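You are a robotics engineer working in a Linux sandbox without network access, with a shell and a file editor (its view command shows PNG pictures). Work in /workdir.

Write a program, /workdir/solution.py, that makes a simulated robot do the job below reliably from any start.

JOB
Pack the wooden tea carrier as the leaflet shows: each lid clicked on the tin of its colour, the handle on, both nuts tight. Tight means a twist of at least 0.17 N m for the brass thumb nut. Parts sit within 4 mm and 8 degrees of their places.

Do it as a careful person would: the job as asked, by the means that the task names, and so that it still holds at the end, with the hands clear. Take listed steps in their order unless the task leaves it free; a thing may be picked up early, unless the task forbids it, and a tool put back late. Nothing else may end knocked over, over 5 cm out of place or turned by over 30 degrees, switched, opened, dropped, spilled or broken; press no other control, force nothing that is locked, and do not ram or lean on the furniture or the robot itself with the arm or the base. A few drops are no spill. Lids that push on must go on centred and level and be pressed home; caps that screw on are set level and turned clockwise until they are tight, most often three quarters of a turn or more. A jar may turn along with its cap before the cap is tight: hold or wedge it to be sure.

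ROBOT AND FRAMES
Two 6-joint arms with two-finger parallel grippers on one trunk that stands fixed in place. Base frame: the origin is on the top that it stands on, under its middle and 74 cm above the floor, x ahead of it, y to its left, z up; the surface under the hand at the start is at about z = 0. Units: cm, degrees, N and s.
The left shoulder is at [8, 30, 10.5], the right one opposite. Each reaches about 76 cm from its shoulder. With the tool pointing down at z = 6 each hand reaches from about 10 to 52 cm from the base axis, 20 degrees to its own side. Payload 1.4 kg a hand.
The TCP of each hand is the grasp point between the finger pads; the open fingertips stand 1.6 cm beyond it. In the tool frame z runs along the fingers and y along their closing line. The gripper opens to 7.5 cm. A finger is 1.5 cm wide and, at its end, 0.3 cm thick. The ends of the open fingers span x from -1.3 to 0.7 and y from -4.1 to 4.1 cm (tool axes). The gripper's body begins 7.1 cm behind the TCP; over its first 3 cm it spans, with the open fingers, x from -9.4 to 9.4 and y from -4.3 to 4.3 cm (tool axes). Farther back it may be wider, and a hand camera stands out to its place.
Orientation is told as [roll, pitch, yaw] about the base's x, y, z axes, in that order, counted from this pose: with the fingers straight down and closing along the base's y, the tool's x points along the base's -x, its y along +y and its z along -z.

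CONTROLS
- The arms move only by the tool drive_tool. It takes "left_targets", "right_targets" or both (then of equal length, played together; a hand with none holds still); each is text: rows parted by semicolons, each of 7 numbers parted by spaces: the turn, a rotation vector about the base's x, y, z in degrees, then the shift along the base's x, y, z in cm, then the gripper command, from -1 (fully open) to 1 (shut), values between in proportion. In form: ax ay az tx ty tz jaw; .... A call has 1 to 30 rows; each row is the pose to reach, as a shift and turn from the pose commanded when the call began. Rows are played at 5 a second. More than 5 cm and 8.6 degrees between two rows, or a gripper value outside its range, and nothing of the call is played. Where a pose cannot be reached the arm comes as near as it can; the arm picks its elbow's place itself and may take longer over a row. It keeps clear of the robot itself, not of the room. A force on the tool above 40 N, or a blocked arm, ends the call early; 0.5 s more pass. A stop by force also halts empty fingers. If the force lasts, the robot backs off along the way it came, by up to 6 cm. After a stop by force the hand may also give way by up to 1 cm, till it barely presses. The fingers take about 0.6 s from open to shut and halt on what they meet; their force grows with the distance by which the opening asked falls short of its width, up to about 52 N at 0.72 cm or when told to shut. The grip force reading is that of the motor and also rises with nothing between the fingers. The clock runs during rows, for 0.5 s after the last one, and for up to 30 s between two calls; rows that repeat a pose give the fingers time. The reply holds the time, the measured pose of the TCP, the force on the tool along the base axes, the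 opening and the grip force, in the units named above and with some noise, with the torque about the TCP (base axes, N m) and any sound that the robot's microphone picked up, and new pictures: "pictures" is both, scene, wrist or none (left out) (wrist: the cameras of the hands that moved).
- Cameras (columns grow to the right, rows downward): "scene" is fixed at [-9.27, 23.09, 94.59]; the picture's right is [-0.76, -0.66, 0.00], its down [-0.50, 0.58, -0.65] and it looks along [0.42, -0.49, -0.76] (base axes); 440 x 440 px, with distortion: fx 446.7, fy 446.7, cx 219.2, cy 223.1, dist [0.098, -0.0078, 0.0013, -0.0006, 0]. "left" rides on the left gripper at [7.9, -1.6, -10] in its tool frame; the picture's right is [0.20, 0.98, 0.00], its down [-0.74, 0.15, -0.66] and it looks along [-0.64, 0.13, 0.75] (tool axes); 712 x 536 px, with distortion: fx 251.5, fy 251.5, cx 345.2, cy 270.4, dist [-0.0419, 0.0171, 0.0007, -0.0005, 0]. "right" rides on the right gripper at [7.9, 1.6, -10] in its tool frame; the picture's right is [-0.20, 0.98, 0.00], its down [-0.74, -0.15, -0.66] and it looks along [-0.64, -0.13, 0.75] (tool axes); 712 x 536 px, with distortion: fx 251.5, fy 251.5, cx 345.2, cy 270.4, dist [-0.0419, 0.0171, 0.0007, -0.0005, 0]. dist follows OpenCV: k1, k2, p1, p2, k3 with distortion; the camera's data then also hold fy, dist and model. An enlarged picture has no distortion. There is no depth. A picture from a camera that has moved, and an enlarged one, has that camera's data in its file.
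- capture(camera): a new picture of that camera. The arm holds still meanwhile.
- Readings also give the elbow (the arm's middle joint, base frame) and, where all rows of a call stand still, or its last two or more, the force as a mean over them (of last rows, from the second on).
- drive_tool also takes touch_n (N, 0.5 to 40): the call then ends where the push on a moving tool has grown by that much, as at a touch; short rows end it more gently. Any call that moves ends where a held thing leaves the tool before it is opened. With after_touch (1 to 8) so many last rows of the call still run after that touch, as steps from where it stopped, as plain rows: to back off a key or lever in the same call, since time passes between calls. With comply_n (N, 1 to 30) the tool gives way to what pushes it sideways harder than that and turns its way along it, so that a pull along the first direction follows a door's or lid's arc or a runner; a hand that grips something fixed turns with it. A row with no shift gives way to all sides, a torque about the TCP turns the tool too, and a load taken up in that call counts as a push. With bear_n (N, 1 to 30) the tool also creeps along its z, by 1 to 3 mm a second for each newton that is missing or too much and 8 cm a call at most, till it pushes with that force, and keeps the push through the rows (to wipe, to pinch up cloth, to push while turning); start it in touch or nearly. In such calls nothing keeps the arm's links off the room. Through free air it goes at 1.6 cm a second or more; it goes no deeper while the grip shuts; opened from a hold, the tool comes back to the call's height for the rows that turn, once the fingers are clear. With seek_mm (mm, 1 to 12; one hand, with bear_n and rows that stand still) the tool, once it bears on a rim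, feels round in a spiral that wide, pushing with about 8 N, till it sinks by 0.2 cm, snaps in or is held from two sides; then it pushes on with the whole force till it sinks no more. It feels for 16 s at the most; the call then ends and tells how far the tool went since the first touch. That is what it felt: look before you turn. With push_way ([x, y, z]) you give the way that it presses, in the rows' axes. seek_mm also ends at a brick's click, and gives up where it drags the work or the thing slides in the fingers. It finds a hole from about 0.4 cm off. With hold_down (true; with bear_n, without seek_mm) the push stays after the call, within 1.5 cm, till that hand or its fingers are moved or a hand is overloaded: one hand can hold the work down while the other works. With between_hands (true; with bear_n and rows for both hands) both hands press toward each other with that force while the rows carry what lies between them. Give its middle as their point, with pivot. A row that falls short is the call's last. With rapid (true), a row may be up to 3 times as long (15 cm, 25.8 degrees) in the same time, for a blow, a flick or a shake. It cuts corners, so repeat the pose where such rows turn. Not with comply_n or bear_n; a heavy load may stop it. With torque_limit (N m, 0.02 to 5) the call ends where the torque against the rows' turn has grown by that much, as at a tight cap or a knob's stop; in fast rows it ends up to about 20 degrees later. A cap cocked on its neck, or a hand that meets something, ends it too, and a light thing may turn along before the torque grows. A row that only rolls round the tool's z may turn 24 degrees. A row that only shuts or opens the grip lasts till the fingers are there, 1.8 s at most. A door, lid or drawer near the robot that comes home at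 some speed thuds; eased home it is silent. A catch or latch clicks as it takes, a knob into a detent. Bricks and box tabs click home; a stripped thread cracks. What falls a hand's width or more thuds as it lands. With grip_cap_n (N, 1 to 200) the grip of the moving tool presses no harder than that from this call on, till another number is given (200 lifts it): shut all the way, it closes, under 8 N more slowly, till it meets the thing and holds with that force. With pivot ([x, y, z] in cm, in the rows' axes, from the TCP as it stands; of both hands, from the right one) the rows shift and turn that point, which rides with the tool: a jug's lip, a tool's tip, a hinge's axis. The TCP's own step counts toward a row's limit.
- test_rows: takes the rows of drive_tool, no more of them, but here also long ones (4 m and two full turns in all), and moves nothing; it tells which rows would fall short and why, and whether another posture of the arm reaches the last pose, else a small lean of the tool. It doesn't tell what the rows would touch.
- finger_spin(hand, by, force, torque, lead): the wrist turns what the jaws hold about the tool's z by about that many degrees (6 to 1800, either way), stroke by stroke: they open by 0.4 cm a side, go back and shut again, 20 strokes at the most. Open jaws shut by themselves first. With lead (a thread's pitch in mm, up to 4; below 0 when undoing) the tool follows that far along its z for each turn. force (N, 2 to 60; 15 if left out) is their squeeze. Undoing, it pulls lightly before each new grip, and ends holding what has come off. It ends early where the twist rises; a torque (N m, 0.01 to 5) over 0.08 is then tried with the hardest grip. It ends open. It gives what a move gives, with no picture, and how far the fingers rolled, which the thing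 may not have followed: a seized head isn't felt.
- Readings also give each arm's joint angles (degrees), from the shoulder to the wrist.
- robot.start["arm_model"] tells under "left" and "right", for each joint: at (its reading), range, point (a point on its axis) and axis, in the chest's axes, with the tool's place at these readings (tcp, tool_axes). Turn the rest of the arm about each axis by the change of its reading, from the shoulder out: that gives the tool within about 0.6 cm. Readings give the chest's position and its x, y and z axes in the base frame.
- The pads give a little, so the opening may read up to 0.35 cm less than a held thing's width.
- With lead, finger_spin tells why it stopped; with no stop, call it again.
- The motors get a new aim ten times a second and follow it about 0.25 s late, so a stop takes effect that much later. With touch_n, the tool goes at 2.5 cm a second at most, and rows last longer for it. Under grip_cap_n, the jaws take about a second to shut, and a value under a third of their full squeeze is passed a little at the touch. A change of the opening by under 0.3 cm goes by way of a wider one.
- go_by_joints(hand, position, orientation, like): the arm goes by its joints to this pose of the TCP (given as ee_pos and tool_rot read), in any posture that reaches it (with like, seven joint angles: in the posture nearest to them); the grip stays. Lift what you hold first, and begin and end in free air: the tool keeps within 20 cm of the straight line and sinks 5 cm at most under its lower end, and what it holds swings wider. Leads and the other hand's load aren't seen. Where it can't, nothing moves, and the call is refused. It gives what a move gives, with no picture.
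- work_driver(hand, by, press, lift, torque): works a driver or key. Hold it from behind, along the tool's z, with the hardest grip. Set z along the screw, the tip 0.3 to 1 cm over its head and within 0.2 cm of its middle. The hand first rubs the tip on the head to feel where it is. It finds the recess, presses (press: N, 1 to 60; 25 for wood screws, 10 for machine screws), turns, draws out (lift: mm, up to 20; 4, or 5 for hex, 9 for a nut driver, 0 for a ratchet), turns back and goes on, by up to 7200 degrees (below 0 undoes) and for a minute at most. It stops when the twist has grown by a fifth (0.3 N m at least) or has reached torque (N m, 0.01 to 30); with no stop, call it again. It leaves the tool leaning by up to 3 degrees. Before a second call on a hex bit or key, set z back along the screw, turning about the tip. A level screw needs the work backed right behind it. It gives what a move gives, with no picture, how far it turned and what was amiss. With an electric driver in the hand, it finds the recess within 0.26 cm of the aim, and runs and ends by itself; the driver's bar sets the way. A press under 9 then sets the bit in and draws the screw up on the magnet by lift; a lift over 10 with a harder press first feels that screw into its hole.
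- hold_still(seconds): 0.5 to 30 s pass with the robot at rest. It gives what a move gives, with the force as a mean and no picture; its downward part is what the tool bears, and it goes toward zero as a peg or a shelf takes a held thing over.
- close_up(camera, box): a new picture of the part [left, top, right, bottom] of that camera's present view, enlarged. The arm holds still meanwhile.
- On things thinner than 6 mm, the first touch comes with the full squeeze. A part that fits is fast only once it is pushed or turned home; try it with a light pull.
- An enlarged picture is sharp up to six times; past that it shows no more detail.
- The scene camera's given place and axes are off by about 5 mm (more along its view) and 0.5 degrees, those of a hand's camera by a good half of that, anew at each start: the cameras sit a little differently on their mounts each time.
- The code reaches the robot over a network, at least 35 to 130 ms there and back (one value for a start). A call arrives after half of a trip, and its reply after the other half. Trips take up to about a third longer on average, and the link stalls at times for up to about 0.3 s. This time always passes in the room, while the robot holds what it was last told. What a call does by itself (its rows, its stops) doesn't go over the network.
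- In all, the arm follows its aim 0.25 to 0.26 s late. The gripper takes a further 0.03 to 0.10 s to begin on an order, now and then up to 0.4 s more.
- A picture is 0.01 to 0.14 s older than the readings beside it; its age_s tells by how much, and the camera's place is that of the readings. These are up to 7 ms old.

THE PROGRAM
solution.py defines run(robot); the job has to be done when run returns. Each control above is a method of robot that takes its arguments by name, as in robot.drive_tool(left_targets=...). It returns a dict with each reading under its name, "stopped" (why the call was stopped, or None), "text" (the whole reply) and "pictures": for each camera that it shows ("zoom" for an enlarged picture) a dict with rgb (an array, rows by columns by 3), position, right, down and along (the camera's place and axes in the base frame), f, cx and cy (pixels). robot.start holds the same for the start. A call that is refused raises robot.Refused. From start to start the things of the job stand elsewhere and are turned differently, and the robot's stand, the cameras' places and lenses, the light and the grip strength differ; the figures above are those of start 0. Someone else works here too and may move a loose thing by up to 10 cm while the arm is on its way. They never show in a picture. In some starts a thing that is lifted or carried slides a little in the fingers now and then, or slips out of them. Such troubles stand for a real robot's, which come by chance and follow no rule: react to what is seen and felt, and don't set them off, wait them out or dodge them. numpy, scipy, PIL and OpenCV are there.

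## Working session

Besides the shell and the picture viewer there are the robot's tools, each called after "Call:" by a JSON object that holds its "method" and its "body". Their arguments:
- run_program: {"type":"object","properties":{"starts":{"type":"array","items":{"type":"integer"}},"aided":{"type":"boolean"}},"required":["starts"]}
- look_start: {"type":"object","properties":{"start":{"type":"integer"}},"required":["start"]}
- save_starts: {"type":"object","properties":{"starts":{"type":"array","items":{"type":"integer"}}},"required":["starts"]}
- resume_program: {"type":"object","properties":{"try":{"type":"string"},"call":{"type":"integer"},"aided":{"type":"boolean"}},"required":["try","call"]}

Start 0 reads:
time_s: 0.0
left_ee_pos: [39.89, 29.8, 13.15]
left_tool_rot: [-0.1, -0.3, 0.1]
left_force: [-0.9, -0.1, -1.4]
left_wrist_torque: [-0.01, -0.02, 0.0]
left_grip_width: 7.49
left_grip_force: 0.1
left_joint angles: [0.3, 24.9, 0.0, 72.6, 82.2, 89.9, 0.4]
left_elbow: [18.89, 30.19, 34.37]
right_ee_pos: [17.47, -53.34, 13.11]
right_tool_rot: [-0.5, 0.4, -0.1]
right_force: [-0.1, -0.4, -0.2]
right_wrist_torque: [0.01, 0.02, -0.02]
right_grip_width: 7.52
right_grip_force: 0.1
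right_joint angles: [-55.5, 2.0, 0.0, 101.2, 76.6, 90.6, -55.4]
right_elbow: [7.46, -32.33, 36.86]
chest position: [0.01, -0.0, 10.51]
chest axes: [[1.0, 0.0, 0.0], [0.0, 1.0, 0.0], [0.0, 0.0, 1.0]]
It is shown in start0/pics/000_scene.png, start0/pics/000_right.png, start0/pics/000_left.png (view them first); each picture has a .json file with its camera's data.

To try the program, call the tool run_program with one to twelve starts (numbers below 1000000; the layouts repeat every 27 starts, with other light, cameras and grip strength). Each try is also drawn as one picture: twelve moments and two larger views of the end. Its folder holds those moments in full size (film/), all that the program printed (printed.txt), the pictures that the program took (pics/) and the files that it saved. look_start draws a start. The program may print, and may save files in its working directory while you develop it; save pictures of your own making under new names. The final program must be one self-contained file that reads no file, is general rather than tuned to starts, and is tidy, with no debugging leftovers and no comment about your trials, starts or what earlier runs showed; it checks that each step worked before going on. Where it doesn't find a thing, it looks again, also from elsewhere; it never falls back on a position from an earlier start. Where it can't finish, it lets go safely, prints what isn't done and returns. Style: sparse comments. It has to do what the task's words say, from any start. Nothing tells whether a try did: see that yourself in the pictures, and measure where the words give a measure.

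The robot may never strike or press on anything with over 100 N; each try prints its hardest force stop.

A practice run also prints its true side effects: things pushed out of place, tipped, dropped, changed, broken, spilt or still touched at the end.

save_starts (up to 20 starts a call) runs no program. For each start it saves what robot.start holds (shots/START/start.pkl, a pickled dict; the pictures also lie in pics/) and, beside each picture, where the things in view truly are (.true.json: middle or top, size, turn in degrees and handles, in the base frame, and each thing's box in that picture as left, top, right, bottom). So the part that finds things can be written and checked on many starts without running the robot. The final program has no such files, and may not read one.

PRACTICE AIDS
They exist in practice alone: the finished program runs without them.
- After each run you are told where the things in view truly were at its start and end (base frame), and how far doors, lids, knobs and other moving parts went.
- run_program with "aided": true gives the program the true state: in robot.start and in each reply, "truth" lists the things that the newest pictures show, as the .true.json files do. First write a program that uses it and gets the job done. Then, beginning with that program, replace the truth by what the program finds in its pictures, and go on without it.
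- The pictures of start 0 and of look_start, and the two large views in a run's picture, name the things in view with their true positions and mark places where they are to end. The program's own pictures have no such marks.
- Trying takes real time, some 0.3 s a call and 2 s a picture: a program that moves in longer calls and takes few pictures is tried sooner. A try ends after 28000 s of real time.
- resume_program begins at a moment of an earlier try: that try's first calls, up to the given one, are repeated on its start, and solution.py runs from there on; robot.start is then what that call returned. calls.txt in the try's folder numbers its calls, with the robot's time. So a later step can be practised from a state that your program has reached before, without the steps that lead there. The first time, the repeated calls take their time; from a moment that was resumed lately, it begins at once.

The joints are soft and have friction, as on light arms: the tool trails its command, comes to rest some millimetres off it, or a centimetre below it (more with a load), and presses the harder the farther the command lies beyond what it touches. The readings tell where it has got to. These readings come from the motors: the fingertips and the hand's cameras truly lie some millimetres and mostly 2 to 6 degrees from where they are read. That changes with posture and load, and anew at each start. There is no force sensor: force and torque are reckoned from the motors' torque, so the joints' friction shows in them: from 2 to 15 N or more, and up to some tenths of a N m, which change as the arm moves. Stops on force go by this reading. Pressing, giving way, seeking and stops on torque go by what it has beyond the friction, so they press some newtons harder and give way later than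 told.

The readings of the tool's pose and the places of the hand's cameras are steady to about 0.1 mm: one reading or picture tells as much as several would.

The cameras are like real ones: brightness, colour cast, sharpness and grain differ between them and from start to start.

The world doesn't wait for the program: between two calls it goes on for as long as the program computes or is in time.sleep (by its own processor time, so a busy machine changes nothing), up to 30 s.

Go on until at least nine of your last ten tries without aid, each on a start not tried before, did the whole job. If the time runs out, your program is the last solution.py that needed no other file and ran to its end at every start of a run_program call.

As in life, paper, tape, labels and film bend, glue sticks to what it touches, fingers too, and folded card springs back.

```bash
cd /workdir && ls -laR . | head -50 && cat start0/pics/*.json && nproc && free -g && python3 -c "import cv2, scipy, numpy; print(cv2.__version__, scipy.__version__, numpy.__version__)"
```

```text
.:
total 16
drwxr-xr-x  4 agent agent 4096 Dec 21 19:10 .
drwxr-xr-x 22 root  root  4096 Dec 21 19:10 ..
drwxr-xr-x  2 agent agent 4096 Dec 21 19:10 pics
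drwxr-xr-x  3 agent agent 4096 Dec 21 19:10 start0

./pics:
total 8
drwxr-xr-x 2 agent agent 4096 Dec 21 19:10 .
drwxr-xr-x 4 agent agent 4096 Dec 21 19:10 ..

./start0:
total 12
drwxr-xr-x 3 agent agent 4096 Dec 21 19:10 .
drwxr-xr-x 4 agent agent 4096 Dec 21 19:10 ..
drwxr-xr-x 2 agent agent 4096 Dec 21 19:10 pics

./start0/pics:
total 1136
drwxr-xr-x 2 agent agent   4096 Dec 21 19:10 .
drwxr-xr-x 3 agent agent   4096 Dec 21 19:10 ..
-rw-r--r-- 1 agent agent    273 Jan  1  1970 000_left.json
-rw-r--r-- 1 agent agent 417867 Jan  1  1970 000_left.png
-rw-r--r-- 1 agent agent    274 Jan  1  1970 000_right.json
-rw-r--r-- 1 agent agent 454437 Jan  1  1970 000_right.png
-rw-r--r-- 1 agent agent    273 Jan  1  1970 000_scene.json
-rw-r--r-- 1 agent agent 263635 Jan  1  1970 000_scene.png
{"position": [31.9, 28.13, 23.08], "right": [-0.2045, 0.9788, -0.0028], "down": [0.7354, 0.1555, 0.6595], "along": [0.646, 0.1329, -0.7517], "f": 251.5, "cx": 345.2, "cy": 270.4, "fy": 251.5, "dist": [-0.0419, 0.0171, 0.0007, -0.0005, 0], "model": "radial", "age_s": 0.049}{"position": [9.61, -51.57, 23.29], "right": [0.2049, 0.9787, -0.009], "down": [0.7422, -0.1493, 0.6534], "along": [0.6381, -0.1406, -0.757], "f": 251.5, "cx": 345.2, "cy": 270.4, "fy": 251.5, "dist": [-0.0419, 0.0171, 0.0007, -0.0005, 0], "model": "radial", "age_s": 0.024}{"position": [-9.27, 23.09, 94.59], "right": [-0.7553, -0.6554, 0.0], "down": [-0.5001, 0.5763, -0.6464], "along": [0.4236, -0.4882, -0.763], "f": 446.7, "cx": 219.2, "cy": 223.1, "fy": 446.7, "dist": [0.098, -0.0078, 0.0013, -0.0006, 0], "model": "radial", "age_s": 0.078}2
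               total        used        free      shared  buff/cache   available
Mem:               3           0           3           0           0           3
Swap:              0           0           0
4.12.0 1.16.1 2.3.5
```

View /workdir/start0/pics/000_scene.png

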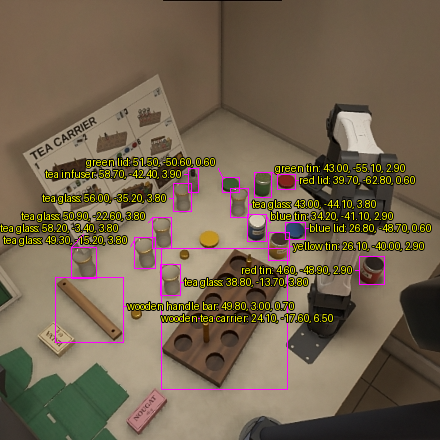

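View /workdir/start0/pics/000_right.png

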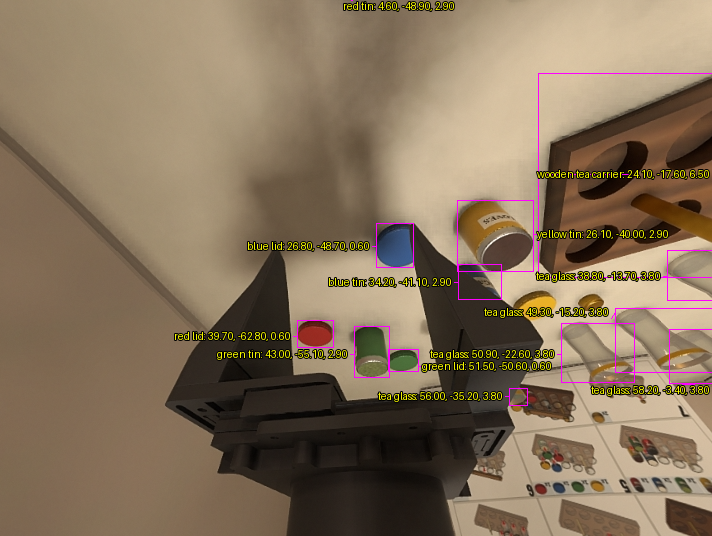

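View /workdir/start0/pics/000_left.png

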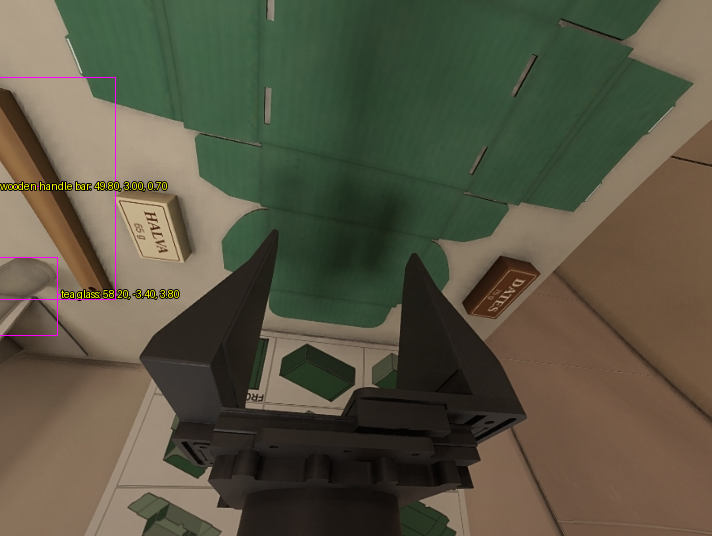

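```bash
cd /workdir && cat > solution.py <<'EOF'
import numpy as np, cv2
def run(robot):
    print({k:(v if k!='pictures' else None) for k,v in robot.start.items()})
    for i,box in enumerate([[15,65,195,245],[15,120,110,215],[90,70,185,165],[50,150,145,245],[100,120,195,215],[155,240,305,390],[160,155,310,305],[50,220,190,360]]):
        r=robot.close_up(camera="scene",box=box)
        z=r['pictures']['zoom']
        print({k:(v if k!='rgb' else v.shape) for k,v in z.items()})
    print(r['text'])
    r=robot.close_up(camera="right",box=[450,370,712,536])
EOF
```

```text
(no output)
```

Call:
{"method": "run_program", "body": {"starts": [0], "aided": true}}

```text
start 0: the program ran to its end; ended at 1 s after 9 calls; force stops 0; side effects: none; picture: runs/001_start0/film.png
truly, at the start (base frame, cm): wooden tea carrier middle [24.1, -17.6, 6.5], turned -80.0 degrees; tea glass middle [38.8, -13.7, 3.8], turned 112.0 degrees; tea glass middle [43.0, -44.1, 3.8], turned 52.0 degrees; tea glass middle [49.3, -15.2, 3.8], turned 141.0 degrees; tea glass middle [58.2, -3.4, 3.8], turned -168.0 degrees; tea glass middle [56.0, -35.2, 3.8], turned -30.0 degrees; tea glass middle [50.9, -22.6, 3.8], turned 91.0 degrees; red tin middle [4.6, -48.9, 2.9], turned 157.0 degrees; blue tin middle [34.2, -41.1, 2.9], turned -118.0 degrees; green tin middle [43.0, -55.1, 2.9], turned 9.0 degrees; yellow tin middle [26.1, -40.0, 2.9], turned -103.0 degrees; tea infuser middle [58.7, -42.4, 3.9], turned -76.0 degrees; wooden handle bar middle [49.8, 3.0, 0.7], turned 179.0 degrees; red lid middle [39.7, -62.8, 0.6], turned 103.0 degrees; blue lid middle [26.8, -48.7, 0.6], turned -91.0 degrees; green lid middle [51.5, -50.6, 0.6], turned 109.0 degrees
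truly, at the end (base frame, cm): wooden tea carrier middle [24.1, -17.6, 6.5], turned -80.0 degrees; tea glass middle [38.8, -13.7, 3.8], turned 112.0 degrees; tea glass middle [43.0, -44.1, 3.8], turned 52.0 degrees; tea glass middle [49.3, -15.2, 3.8], turned 141.0 degrees; tea glass middle [58.2, -3.4, 3.8], turned -168.0 degrees; tea glass middle [56.0, -35.2, 3.8], turned -30.0 degrees; tea glass middle [50.9, -22.6, 3.8], turned 91.0 degrees; red tin middle [4.6, -48.9, 2.9], turned 157.0 degrees; blue tin middle [34.2, -41.1, 2.9], turned -118.0 degrees; green tin middle [43.0, -55.1, 2.9], turned 9.0 degrees; yellow tin middle [26.1, -40.0, 2.9], turned -103.0 degrees; tea infuser middle [58.7, -42.4, 3.9], turned -76.0 degrees; wooden handle bar middle [49.8, 3.0, 0.7], turned 179.0 degrees; red lid middle [39.7, -62.8, 0.6], turned 103.0 degrees; blue lid middle [26.8, -48.7, 0.6], turned -91.0 degrees; green lid middle [51.5, -50.6, 0.6], turned 109.0 degrees
, [21.95, -53.19, 26.63], [24.2, -56.47, 19.24], [21.94, -53.24, 15.7]], 'axis': [[0.0, 0.0, 1.0], [0.824, 0.5667, 0.0], [0.0, 0.0, 0.0], [0.824, 0.5667, 0.0], [0.824, 0.5667, 0.0], [-0.5667, 0.8239, -0.0037], [-0.0064, -0.0088, -0.9999]], 'slides': [False, False, False, False, False, False, False], 'tcp': [17.46, -53.35, 2.62], 'tool_axes': [[-1.0, 0.0012, 0.0063], [0.0011, 1.0, -0.0088], [-0.0064, -0.0088, -0.9999]]}}}
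{'position': array([-9.27, 23.09, 94.59]), 'right': array([-0.7553, -0.6554,  0.    ]), 'down': array([-0.5001,  0.5763, -0.6464]), 'along': array([ 0.4236, -0.4882, -0.763 ]), 'f': 1102.2, 'cx': 496.2, 'cy': 385.9, 'age_s': 0.075, 'rgb': (440, 440, 3)}
{'position': array([-9.27, 23.09, 94.59]), 'right': array([-0.7553, -0.6554,  0.    ]), 'down': array([-0.5001,  0.5763, -0.6464]), 'along': array([ 0.4236, -0.4882, -0.763 ]), 'f': 2089.4, 'cx': 940.7, 'cy': 477.6, 'age_s': 0.098, 'rgb': (440, 440, 3)}
{'position': array([-9.27, 23.09, 94.59]), 'right': array([-0.7553, -0.6554,  0.    ]), 'down': array([-0.5001,  0.5763, -0.6464]), 'along': array([ 0.4236, -0.4882, -0.763 ]), 'f': 2087.7, 'cx': 598.0, 'cy': 708.7, 'age_s': 0.044, 'rgb': (440, 440, 3)}
{'position': array([-9.27, 23.09, 94.59]), 'right': array([-0.7553, -0.6554,  0.    ]), 'down': array([-0.5001,  0.5763, -0.6464]), 'along': array([ 0.4236, -0.4882, -0.763 ]), 'f': 2077.2, 'cx': 779.4, 'cy': 338.4, 'age_s': 0.067, 'rgb': (440, 440, 3)}
{'position': array([-9.27, 23.09, 94.59]), 'right': array([-0.7553, -0.6554,  0.    ]), 'down': array([-0.5001,  0.5763, -0.6464]), 'along': array([ 0.4236, -0.4882, -0.763 ]), 'f': 2079.0, 'cx': 551.2, 'cy': 477.4, 'age_s': 0.034, 'rgb': (440, 440, 3)}
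{'position': array([-9.27, 23.09, 94.59]), 'right': array([-0.7553, -0.6554,  0.    ]), 'down': array([-0.5001,  0.5763, -0.6464]), 'along': array([ 0.4236, -0.4882, -0.763 ]), 'f': 1314.2, 'cx': 188.3, 'cy': -46.8, 'age_s': 0.047, 'rgb': (440, 440, 3)}
{'position': array([-9.27, 23.09, 94.59]), 'right': array([-0.7553, -0.6554,  0.    ]), 'down': array([-0.5001,  0.5763, -0.6464]), 'along': array([ 0.4236, -0.4882, -0.763 ]), 'f': 1314.2, 'cx': 173.7, 'cy': 199.9, 'age_s': 0.07, 'rgb': (440, 440, 3)}
{'position': array([-9.27, 23.09, 94.59]), 'right': array([-0.7553, -0.6554,  0.    ]), 'down': array([-0.5001,  0.5763, -0.6464]), 'along': array([ 0.4236, -0.4882, -0.763 ]), 'f': 1417.6, 'cx': 530.4, 'cy': 9.9, 'age_s': 0.083, 'rgb': (440, 440, 3)}
3.17 times; it has an f, cx and cy of its own
```

Call:
{"method": "save_starts", "body": {"starts": [0,1,2,3,4,5,6,7,8,9,10,11,12,13]}}

```text
shots/0: start.pkl, pics/000_scene.true.json, pics/000_right.true.json, pics/000_left.true.json
shots/1: start.pkl, pics/000_scene.true.json, pics/000_right.true.json, pics/000_left.true.json
shots/2: start.pkl, pics/000_scene.true.json, pics/000_right.true.json, pics/000_left.true.json
shots/3: start.pkl, pics/000_scene.true.json, pics/000_right.true.json, pics/000_left.true.json
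shots/4: start.pkl, pics/000_scene.true.json, pics/000_right.true.json, pics/000_left.true.json
shots/5: start.pkl, pics/000_scene.true.json, pics/000_right.true.json, pics/000_left.true.json
shots/6: start.pkl, pics/000_scene.true.json, pics/000_right.true.json, pics/000_left.true.json
shots/7: start.pkl, pics/000_scene.true.json, pics/000_right.true.json, pics/000_left.true.json
shots/8: start.pkl, pics/000_scene.true.json, pics/000_right.true.json, pics/000_left.true.json
shots/9: start.pkl, pics/000_scene.true.json, pics/000_right.true.json, pics/000_left.true.json
shots/10: start.pkl, pics/000_scene.true.json, pics/000_right.true.json, pics/000_left.true.json
shots/11: start.pkl, pics/000_scene.true.json, pics/000_right.true.json, pics/000_left.true.json
shots/12: start.pkl, pics/000_scene.true.json, pics/000_right.true.json, pics/000_left.true.json
shots/13: start.pkl, pics/000_scene.true.json, pics/000_right.true.json, pics/000_left.true.json
```

```bash
cd /workdir && ls -R runs | head -60; cat runs/001_start0/printed.txt | head -c 12000; echo; cat shots/0/pics/000_scene.true.json
```

```text
runs:
001_start0

runs/001_start0:
calls.txt
film
film.png
pics
printed.txt
solution.py

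runs/001_start0/film:
00_0s.png
01_0s.png
02_0s.png
03_0s.png
04_0s.png
05_0s.png
06_1s.png
07_1s.png
08_1s.png
09_1s.png
10_1s.png
11_1s.png

runs/001_start0/pics:
000_left.json
000_left.png
000_right.json
000_right.png
000_scene.json
000_scene.png
001_zoom.json
001_zoom.png
002_zoom.json
002_zoom.png
003_zoom.json
003_zoom.png
004_zoom.json
004_zoom.png
005_zoom.json
005_zoom.png
006_zoom.json
006_zoom.png
007_zoom.json
007_zoom.png
008_zoom.json
008_zoom.png
009_zoom.json
009_zoom.png
{'stopped': None, 'text': 'time_s: 0.0\nleft_ee_pos: [39.89, 29.8, 13.15]\nleft_tool_rot: [-0.1, -0.3, 0.1]\nleft_force: [-0.9, -0.1, -1.4]\nleft_wrist_torque: [-0.01, -0.02, 0.0]\nleft_grip_width: 7.49\nleft_grip_force: 0.1\nleft_joint angles: [0.3, 24.9, 0.0, 72.6, 82.2, 89.9, 0.4]\nleft_elbow: [18.89, 30.19, 34.37]\nright_ee_pos: [17.47, -53.34, 13.11]\nright_tool_rot: [-0.5, 0.4, -0.1]\nright_force: [-0.1, -0.4, -0.2]\nright_wrist_torque: [0.01, 0.02, -0.02]\nright_grip_width: 7.52\nright_grip_force: 0.1\nright_joint angles: [-55.5, 2.0, 0.0, 101.2, 76.6, 90.6, -55.4]\nright_elbow: [7.46, -32.33, 36.86]\nchest position: [0.01, -0.0, 10.51]\nchest axes: [[1.0, 0.0, 0.0], [0.0, 1.0, 0.0], [0.0, 0.0, 1.0]]', 'time_s': 0.0, 'left_ee_pos': [39.89, 29.8, 13.15], 'left_tool_rot': [-0.1, -0.3, 0.1], 'left_force': [-0.9, -0.1, -1.4], 'left_wrist_torque': [-0.01, -0.02, 0.0], 'left_grip_width': 7.49, 'left_grip_force': 0.1, 'left_joint angles': [0.3, 24.9, 0.0, 72.6, 82.2, 89.9, 0.4], 'left_elbow': [18.89, 30.19, 34.37], 'right_ee_pos': [17.47, -53.34, 13.11], 'right_tool_rot': [-0.5, 0.4, -0.1], 'right_force': [-0.1, -0.4, -0.2], 'right_wrist_torque': [0.01, 0.02, -0.02], 'right_grip_width': 7.52, 'right_grip_force': 0.1, 'right_joint angles': [-55.5, 2.0, 0.0, 101.2, 76.6, 90.6, -55.4], 'right_elbow':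 [7.46, -32.33, 36.86], 'chest position': [0.01, -0.0, 10.51], 'chest axes': [[1.0, 0.0, 0.0], [0.0, 1.0, 0.0], [0.0, 0.0, 1.0]], 'truth': [{'name': 'wooden tea carrier', 'centre': [24.1, -17.6, 6.5], 'size': [31.6, 14.8, 12.9], 'yaw': -80.0, 'tilt': 0, 'foot_top_z': [0.0, 12.9]}, {'name': 'tea glass', 'centre': [38.8, -13.7, 3.8], 'size': [4.7, 4.7, 7.7], 'yaw': 112.0, 'tilt': 0, 'foot_top_z': [0.0, 7.7]}, {'name': 'tea glass', 'centre': [43.0, -44.1, 3.8], 'size': [4.7, 4.7, 7.7], 'yaw': 52.0, 'tilt': 0, 'foot_top_z': [0.0, 7.7]}, {'name': 'tea glass', 'centre': [49.3, -15.2, 3.8], 'size': [4.7, 4.7, 7.7], 'yaw': 141.0, 'tilt': 0, 'foot_top_z': [0.0, 7.7]}, {'name': 'tea glass', 'centre': [58.2, -3.4, 3.8], 'size': [4.7, 4.7, 7.7], 'yaw': -168.0, 'tilt': 0, 'foot_top_z': [0.0, 7.7]}, {'name': 'tea glass', 'centre': [56.0, -35.2, 3.8], 'size': [4.7, 4.7, 7.7], 'yaw': -30.0, 'tilt': 0, 'foot_top_z': [0.0, 7.7]}, {'name': 'tea glass', 'centre': [50.9, -22.6, 3.8], 'size': [4.7, 4.7, 7.7], 'yaw': 91.0, 'tilt': 0, 'foot_top_z': [0.0, 7.7]}, {'name': 'red tin', 'centre': [4.6, -48.9, 2.9], 'size': [4.7, 4.7, 5.8], 'yaw': 157.0, 'tilt': 0, 'foot_top_z': [0.0, 5.8]}, {'name': 'blue tin', 'centre': [34.2, -41.1, 2.9], 'size': [4.7, 4.7, 5.8], 'yaw': -118.0, 'tilt': 0, 'foot_top_z': [0.0, 5.8]}, {'name': 'green tin', 'centre': [43.0, -55.1, 2.9], 'size': [4.7, 4.7, 5.8], 'yaw': 9.0, 'tilt': 0, 'foot_top_z': [0.0, 5.8]}, {'name': 'yellow tin', 'centre': [26.1, -40.0, 2.9], 'size': [4.7, 4.7, 5.8], 'yaw': -103.0, 'tilt': 0, 'foot_top_z': [0.0, 5.8]}, {'name': 'tea infuser', 'centre': [58.7, -42.4, 3.9], 'size': [2.5, 2.5, 7.8], 'yaw': -76.0, 'tilt': 0, 'foot_top_z': [0.0, 7.8]}, {'name': 'wooden handle bar', 'centre': [49.8, 3.0, 0.7], 'size': [21.6, 2.4, 1.3], 'yaw': 179.0, 'tilt':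 0, 'foot_top_z': [0.0, 1.3]}, {'name': 'red lid', 'centre': [39.7, -62.8, 0.6], 'size': [5.2, 5.2, 1.2], 'yaw': 103.0, 'tilt': 0, 'foot_top_z': [0.0, 1.2]}, {'name': 'blue lid', 'centre': [26.8, -48.7, 0.6], 'size': [5.2, 5.2, 1.2], 'yaw': -91.0, 'tilt': 0, 'foot_top_z': [0.0, 1.2]}, {'name': 'green lid', 'centre': [51.5, -50.6, 0.6], 'size': [5.2, 5.2, 1.2], 'yaw': 109.0, 'tilt': 0, 'foot_top_z': [0.0, 1.2]}], 'pictures': None, 'arm_model': {'left': {'at': [0.26, 24.89, 0.0, 72.63, 82.23, 89.85, 0.39], 'range': [[-148.0, 173.0], [-88.0, 118.0], [0.0, 0.0], [2.0, 175.0], [-88.0, 88.0], [2.0, 178.0], [-118.0, 118.0]], 'point': [[6.0, 30.0, -4.09], [8.0, 29.99, 0.0], [8.0, 29.99, 0.0], [19.11, 29.94, 23.95], [44.18, 29.83, 26.69], [48.17, 29.81, 19.31], [44.23, 29.82, 15.76]], 'axis': [[0.0, 0.0, -1.0], [0.0045, 1.0, 0.0], [0.0, 0.0, 0.0], [0.0045, 1.0, 0.0], [0.0045, 1.0, 0.0], [1.0, -0.0045, 0.0044], [-0.0044, 0.0026, 1.0]], 'slides': [False, False, False, False, False, False, False], 'tcp': [39.89, 29.78, 2.64], 'tool_axes': [[-1.0, -0.0023, -0.0044], [-0.0023, 1.0, -0.0026], [0.0044, -0.0026, -1.0]]}, 'right': {'at': [-55.48, 2.0, 0.0, 101.22, 76.57, 90.59, -55.42], 'range': [[-148.0, 173.0], [-88.0, 118.0], [0.0, 0.0], [2.0, 175.0], [-88.0, 88.0], [2.0, 178.0], [-118.0, 118.0]], 'point': [[6.0, -30.0, -4.09], [7.14, -31.65, 0.0], [7.14, -31.65, 0.0], [7.66, -32.41, 26.39], [21.95, -53.19, 26.63], [24.2, -56.47, 19.24], [21.94, -53.24, 15.7]], 'axis': [[0.0, 0.0, 1.0], [0.824, 0.5667, 0.0], [0.0, 0.0, 0.0], [0.824, 0.5667, 0.0], [0.824, 0.5667, 0.0], [-0.5667, 0.8239, -0.0037], [-0.0064, -0.0088, -0.9999]], 'slides': [False, False, False, False, False, False, False], 'tcp': [17.46, -53.35, 2.62], 'tool_axes': [[-1.0, 0.0012, 0.0063], [0.0011, 1.0, -0.0088], [-0.0064,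 -0.0088, -0.9999]]}}}
{'position': array([-9.27, 23.09, 94.59]), 'right': array([-0.7553, -0.6554,  0.    ]), 'down': array([-0.5001,  0.5763, -0.6464]), 'along': array([ 0.4236, -0.4882, -0.763 ]), 'f': 1102.2, 'cx': 496.2, 'cy': 385.9, 'age_s': 0.075, 'rgb': (440, 440, 3)}
{'position': array([-9.27, 23.09, 94.59]), 'right': array([-0.7553, -0.6554,  0.    ]), 'down': array([-0.5001,  0.5763, -0.6464]), 'along': array([ 0.4236, -0.4882, -0.763 ]), 'f': 2089.4, 'cx': 940.7, 'cy': 477.6, 'age_s': 0.098, 'rgb': (440, 440, 3)}
{'position': array([-9.27, 23.09, 94.59]), 'right': array([-0.7553, -0.6554,  0.    ]), 'down': array([-0.5001,  0.5763, -0.6464]), 'along': array([ 0.4236, -0.4882, -0.763 ]), 'f': 2087.7, 'cx': 598.0, 'cy': 708.7, 'age_s': 0.044, 'rgb': (440, 440, 3)}
{'position': array([-9.27, 23.09, 94.59]), 'right': array([-0.7553, -0.6554,  0.    ]), 'down': array([-0.5001,  0.5763, -0.6464]), 'along': array([ 0.4236, -0.4882, -0.763 ]), 'f': 2077.2, 'cx': 779.4, 'cy': 338.4, 'age_s': 0.067, 'rgb': (440, 440, 3)}
{'position': array([-9.27, 23.09, 94.59]), 'right': array([-0.7553, -0.6554,  0.    ]), 'down': array([-0.5001,  0.5763, -0.6464]), 'along': array([ 0.4236, -0.4882, -0.763 ]), 'f': 2079.0, 'cx': 551.2, 'cy': 477.4, 'age_s': 0.034, 'rgb': (440, 440, 3)}
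{'position': array([-9.27, 23.09, 94.59]), 'right': array([-0.7553, -0.6554,  0.    ]), 'down': array([-0.5001,  0.5763, -0.6464]), 'along': array([ 0.4236, -0.4882, -0.763 ]), 'f': 1314.2, 'cx': 188.3, 'cy': -46.8, 'age_s': 0.047, 'rgb': (440, 440, 3)}
{'position': array([-9.27, 23.09, 94.59]), 'right': array([-0.7553, -0.6554,  0.    ]), 'down': array([-0.5001,  0.5763, -0.6464]), 'along': array([ 0.4236, -0.4882, -0.763 ]), 'f': 1314.2, 'cx': 173.7, 'cy': 199.9, 'age_s': 0.07, 'rgb': (440, 440, 3)}
{'position': array([-9.27, 23.09, 94.59]), 'right': array([-0.7553, -0.6554,  0.    ]), 'down': array([-0.5001,  0.5763, -0.6464]), 'along': array([ 0.4236, -0.4882, -0.763 ]), 'f': 1417.6, 'cx': 530.4, 'cy': 9.9, 'age_s': 0.083, 'rgb': (440, 440, 3)}
3.17 times; it has an f, cx and cy of its own

{"time_s": 0.0, "things": [{"name": "wooden tea carrier", "centre": [24.1, -17.6, 6.5], "size": [31.6, 14.8, 12.9], "yaw": -80.0, "tilt": 0, "foot_top_z": [0.0, 12.9], "box": [161, 248, 287, 389]}, {"name": "tea glass", "centre": [38.8, -13.7, 3.8], "size": [4.7, 4.7, 7.7], "yaw": 112.0, "tilt": 0, "foot_top_z": [0.0, 7.7], "box": [160, 264, 180, 295]}, {"name": "tea glass", "centre": [43.0, -44.1, 3.8], "size": [4.7, 4.7, 7.7], "yaw": 52.0, "tilt": 0, "foot_top_z": [0.0, 7.7], "box": [230, 188, 248, 217]}, {"name": "tea glass", "centre": [49.3, -15.2, 3.8], "size": [4.7, 4.7, 7.7], "yaw": 141.0, "tilt": 0, "foot_top_z": [0.0, 7.7], "box": [134, 237, 155, 268]}, {"name": "tea glass", "centre": [58.2, -3.4, 3.8], "size": [4.7, 4.7, 7.7], "yaw": -168.0, "tilt": 0, "foot_top_z": [0.0, 7.7], "box": [71, 247, 96, 278]}, {"name": "tea glass", "centre": [56.0, -35.2, 3.8], "size": [4.7, 4.7, 7.7], "yaw": -30.0, "tilt": 0, "foot_top_z": [0.0, 7.7], "box": [173, 183, 191, 211]}, {"name": "tea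 glass", "centre": [50.9, -22.6, 3.8], "size": [4.7, 4.7, 7.7], "yaw": 91.0, "tilt": 0, "foot_top_z": [0.0, 7.7], "box": [152, 217, 171, 248]}, {"name": "red tin", "centre": [4.6, -48.9, 2.9], "size": [4.7, 4.7, 5.8], "yaw": 157.0, "tilt": 0, "foot_top_z": [0.0, 5.8], "box": [359, 256, 384, 284]}, {"name": "blue tin", "centre": [34.2, -41.1, 2.9], "size": [4.7, 4.7, 5.8], "yaw": -118.0, "tilt": 0, "foot_top_z": [0.0, 5.8], "box": [247, 214, 266, 241]}, {"name": "green tin", "centre": [43.0, -55.1, 2.9], "size": [4.7, 4.7, 5.8], "yaw": 9.0, "tilt": 0, "foot_top_z": [0.0, 5.8], "box": [254, 172, 271, 197]}, {"name": "yellow tin", "centre": [26.1, -40.0, 2.9], "size": [4.7, 4.7, 5.8], "yaw": -103.0, "tilt": 0, "foot_top_z": [0.0, 5.8], "box": [268, 232, 289, 260]}, {"name": "tea infuser", "centre": [58.7, -42.4, 3.9], "size": [2.5, 2.5, 7.8], "yaw": -76.0, "tilt": 0, "foot_top_z": [0.0, 7.8], "box": [188, 168, 198, 192]}, {"name": "wooden handle bar", "centre": [49.8, 3.0, 0.7], "size": [21.6, 2.4, 1.3], "yaw": 179.0, "tilt": 0, "foot_top_z": [0.0, 1.3], "box": [55, 277, 123, 342]}, {"name": "red lid", "centre": [39.7, -62.8, 0.6], "size": [5.2, 5.2, 1.2], "yaw": 103.0, "tilt": 0, "foot_top_z": [0.0, 1.2], "box": [277, 174, 295, 189]}, {"name": "blue lid", "centre": [26.8, -48.7, 0.6], "size": [5.2, 5.2, 1.2], "yaw": -91.0, "tilt": 0, "foot_top_z": [0.0, 1.2], "box": [285, 222, 305, 239]}, {"name": "green lid", "centre": [51.5, -50.6, 0.6], "size": [5.2, 5.2, 1.2], "yaw": 109.0, "tilt": 0, "foot_top_z": [0.0, 1.2], "box": [222, 177, 239, 192]}]}
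```

```bash
cd /workdir && mkdir -p v && cat > mont.py <<'EOF'
import sys, cv2, numpy as np
def mont(files, out, cols=2, scale=1.0):
    ims=[cv2.imread(f) if isinstance(f,str) else f for f in files]
    ims=[cv2.resize(i,None,fx=scale,fy=scale,interpolation=cv2.INTER_CUBIC if scale>1 else cv2.INTER_AREA) for i in ims]
    h=max(i.shape[0] for i in ims); w=max(i.shape[1] for i in ims)
    rows=(len(ims)+cols-1)//cols
    M=np.zeros((rows*h,cols*w,3),np.uint8)
    for k,i in enumerate(ims):
        M[k//cols*h:k//cols*h+i.shape[0], k%cols*w:k%cols*w+i.shape[1]]=i
    cv2.imwrite(out,M)
if __name__=="__main__":
    mont(sys.argv[4:],sys.argv[1],int(sys.argv[2]),float(sys.argv[3]))
EOF
P=runs/001_start0/pics; python3 mont.py v/a.png 2 1.6 $P/002_zoom.png $P/003_zoom.png $P/004_zoom.png $P/005_zoom.png; python3 mont.py v/b.png 2 1.5 $P/001_zoom.png $P/006_zoom.png $P/007_zoom.png $P/008_zoom.png
```

```text
(no output)
```

View /workdir/v/a.png

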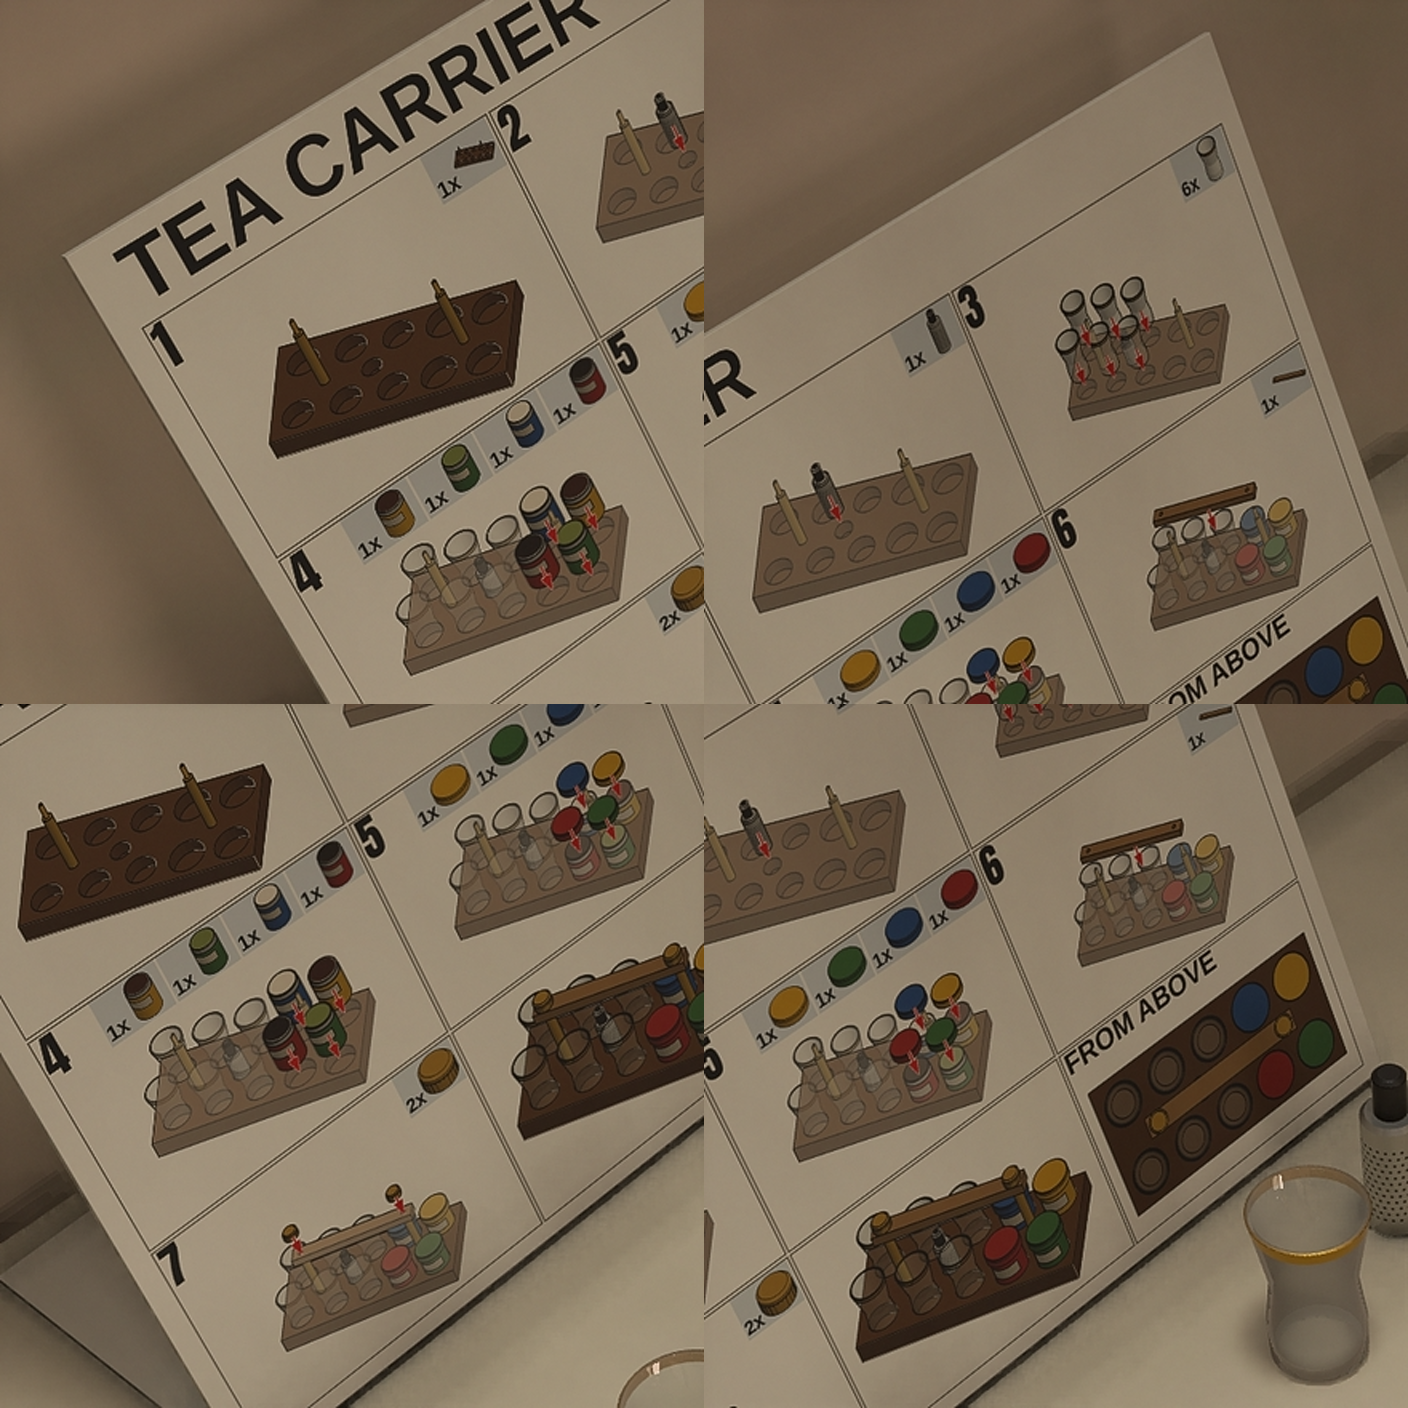

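View /workdir/v/b.png

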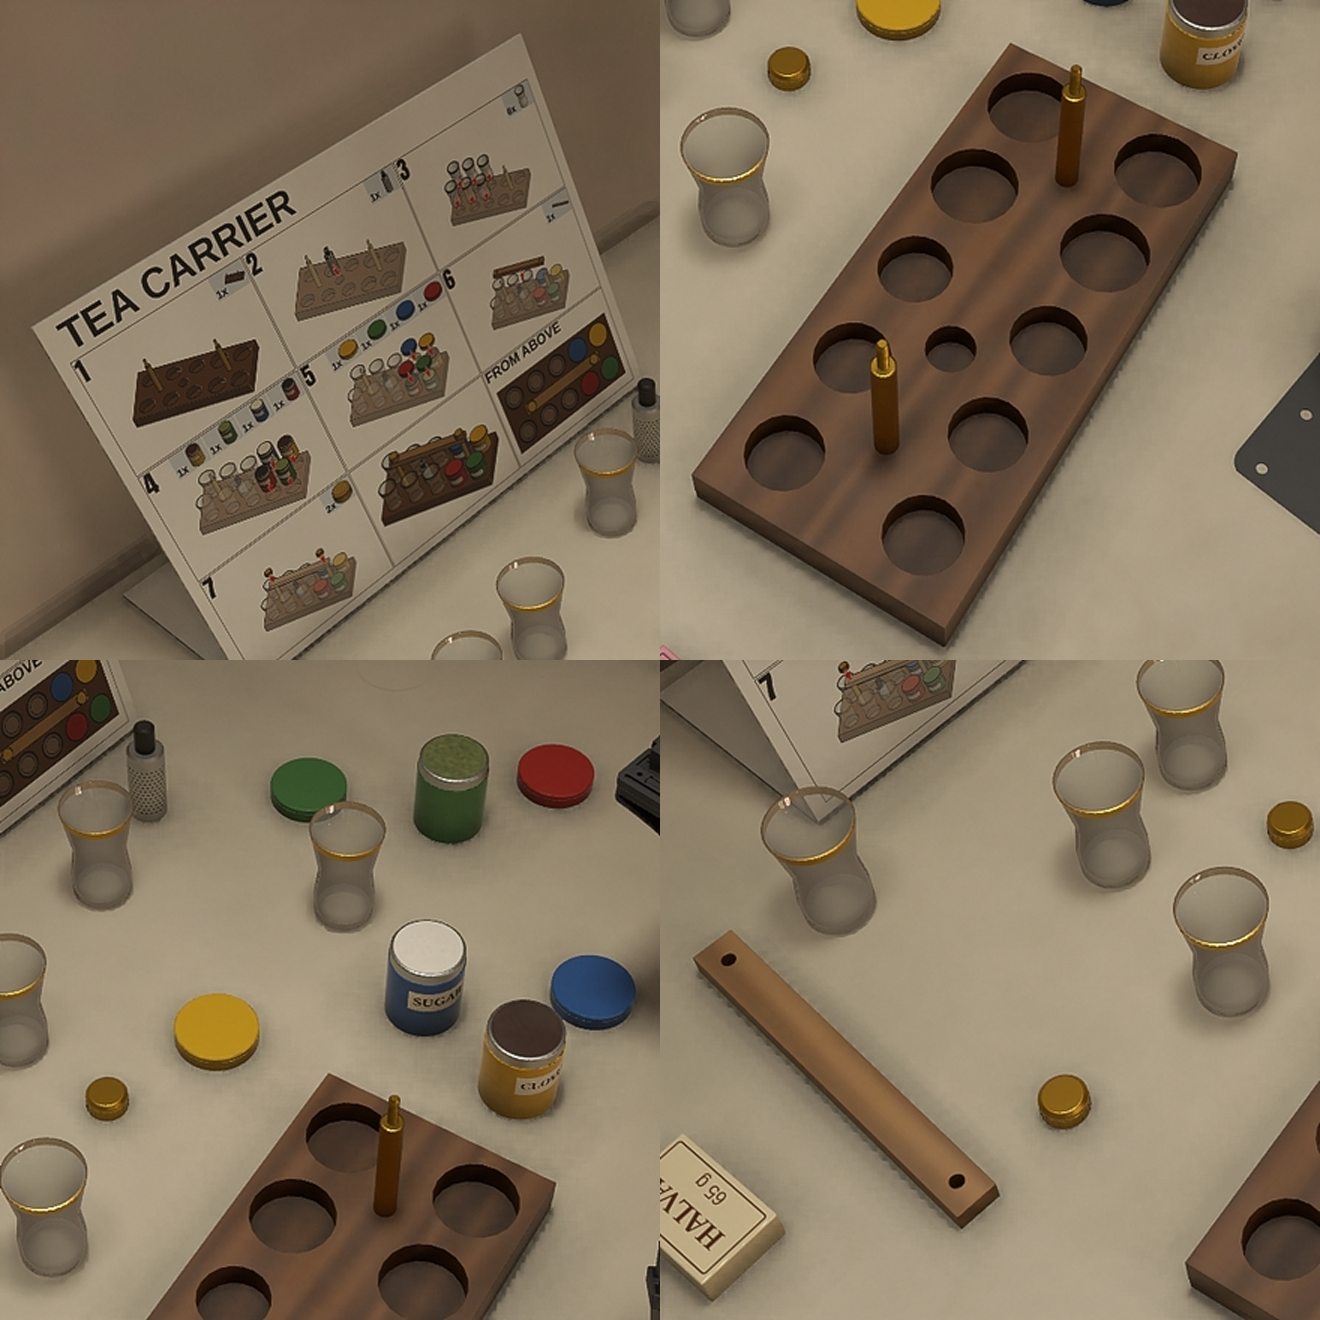

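Call:
{"method": "save_starts", "body": {"starts": [14,15,16,17,18,19,20,21,22,23,24,25,26]}}

```text
shots/14: start.pkl, pics/000_scene.true.json, pics/000_right.true.json, pics/000_left.true.json
shots/15: start.pkl, pics/000_scene.true.json, pics/000_right.true.json, pics/000_left.true.json
shots/16: start.pkl, pics/000_scene.true.json, pics/000_right.true.json, pics/000_left.true.json
shots/17: start.pkl, pics/000_scene.true.json, pics/000_right.true.json, pics/000_left.true.json
shots/18: start.pkl, pics/000_scene.true.json, pics/000_right.true.json, pics/000_left.true.json
shots/19: start.pkl, pics/000_scene.true.json, pics/000_right.true.json, pics/000_left.true.json
shots/20: start.pkl, pics/000_scene.true.json, pics/000_right.true.json, pics/000_left.true.json
shots/21: start.pkl, pics/000_scene.true.json, pics/000_right.true.json, pics/000_left.true.json
shots/22: start.pkl, pics/000_scene.true.json, pics/000_right.true.json, pics/000_left.true.json
shots/23: start.pkl, pics/000_scene.true.json, pics/000_right.true.json, pics/000_left.true.json
shots/24: start.pkl, pics/000_scene.true.json, pics/000_right.true.json, pics/000_left.true.json
shots/25: start.pkl, pics/000_scene.true.json, pics/000_right.true.json, pics/000_left.true.json
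shots/26: start.pkl, pics/000_scene.true.json, pics/000_right.true.json, pics/000_left.true.json
```

```bash
cd /workdir && python3 mont.py v/a.png 3 1.0 $(for i in 1 2 3 4 5 6 7 8 9; do echo shots/$i/pics/000_scene.png; done); ls shots/1/pics
```

```text
000_left.json
000_left.png
000_left.true.json
000_right.json
000_right.png
000_right.true.json
000_scene.json
000_scene.png
000_scene.true.json
```

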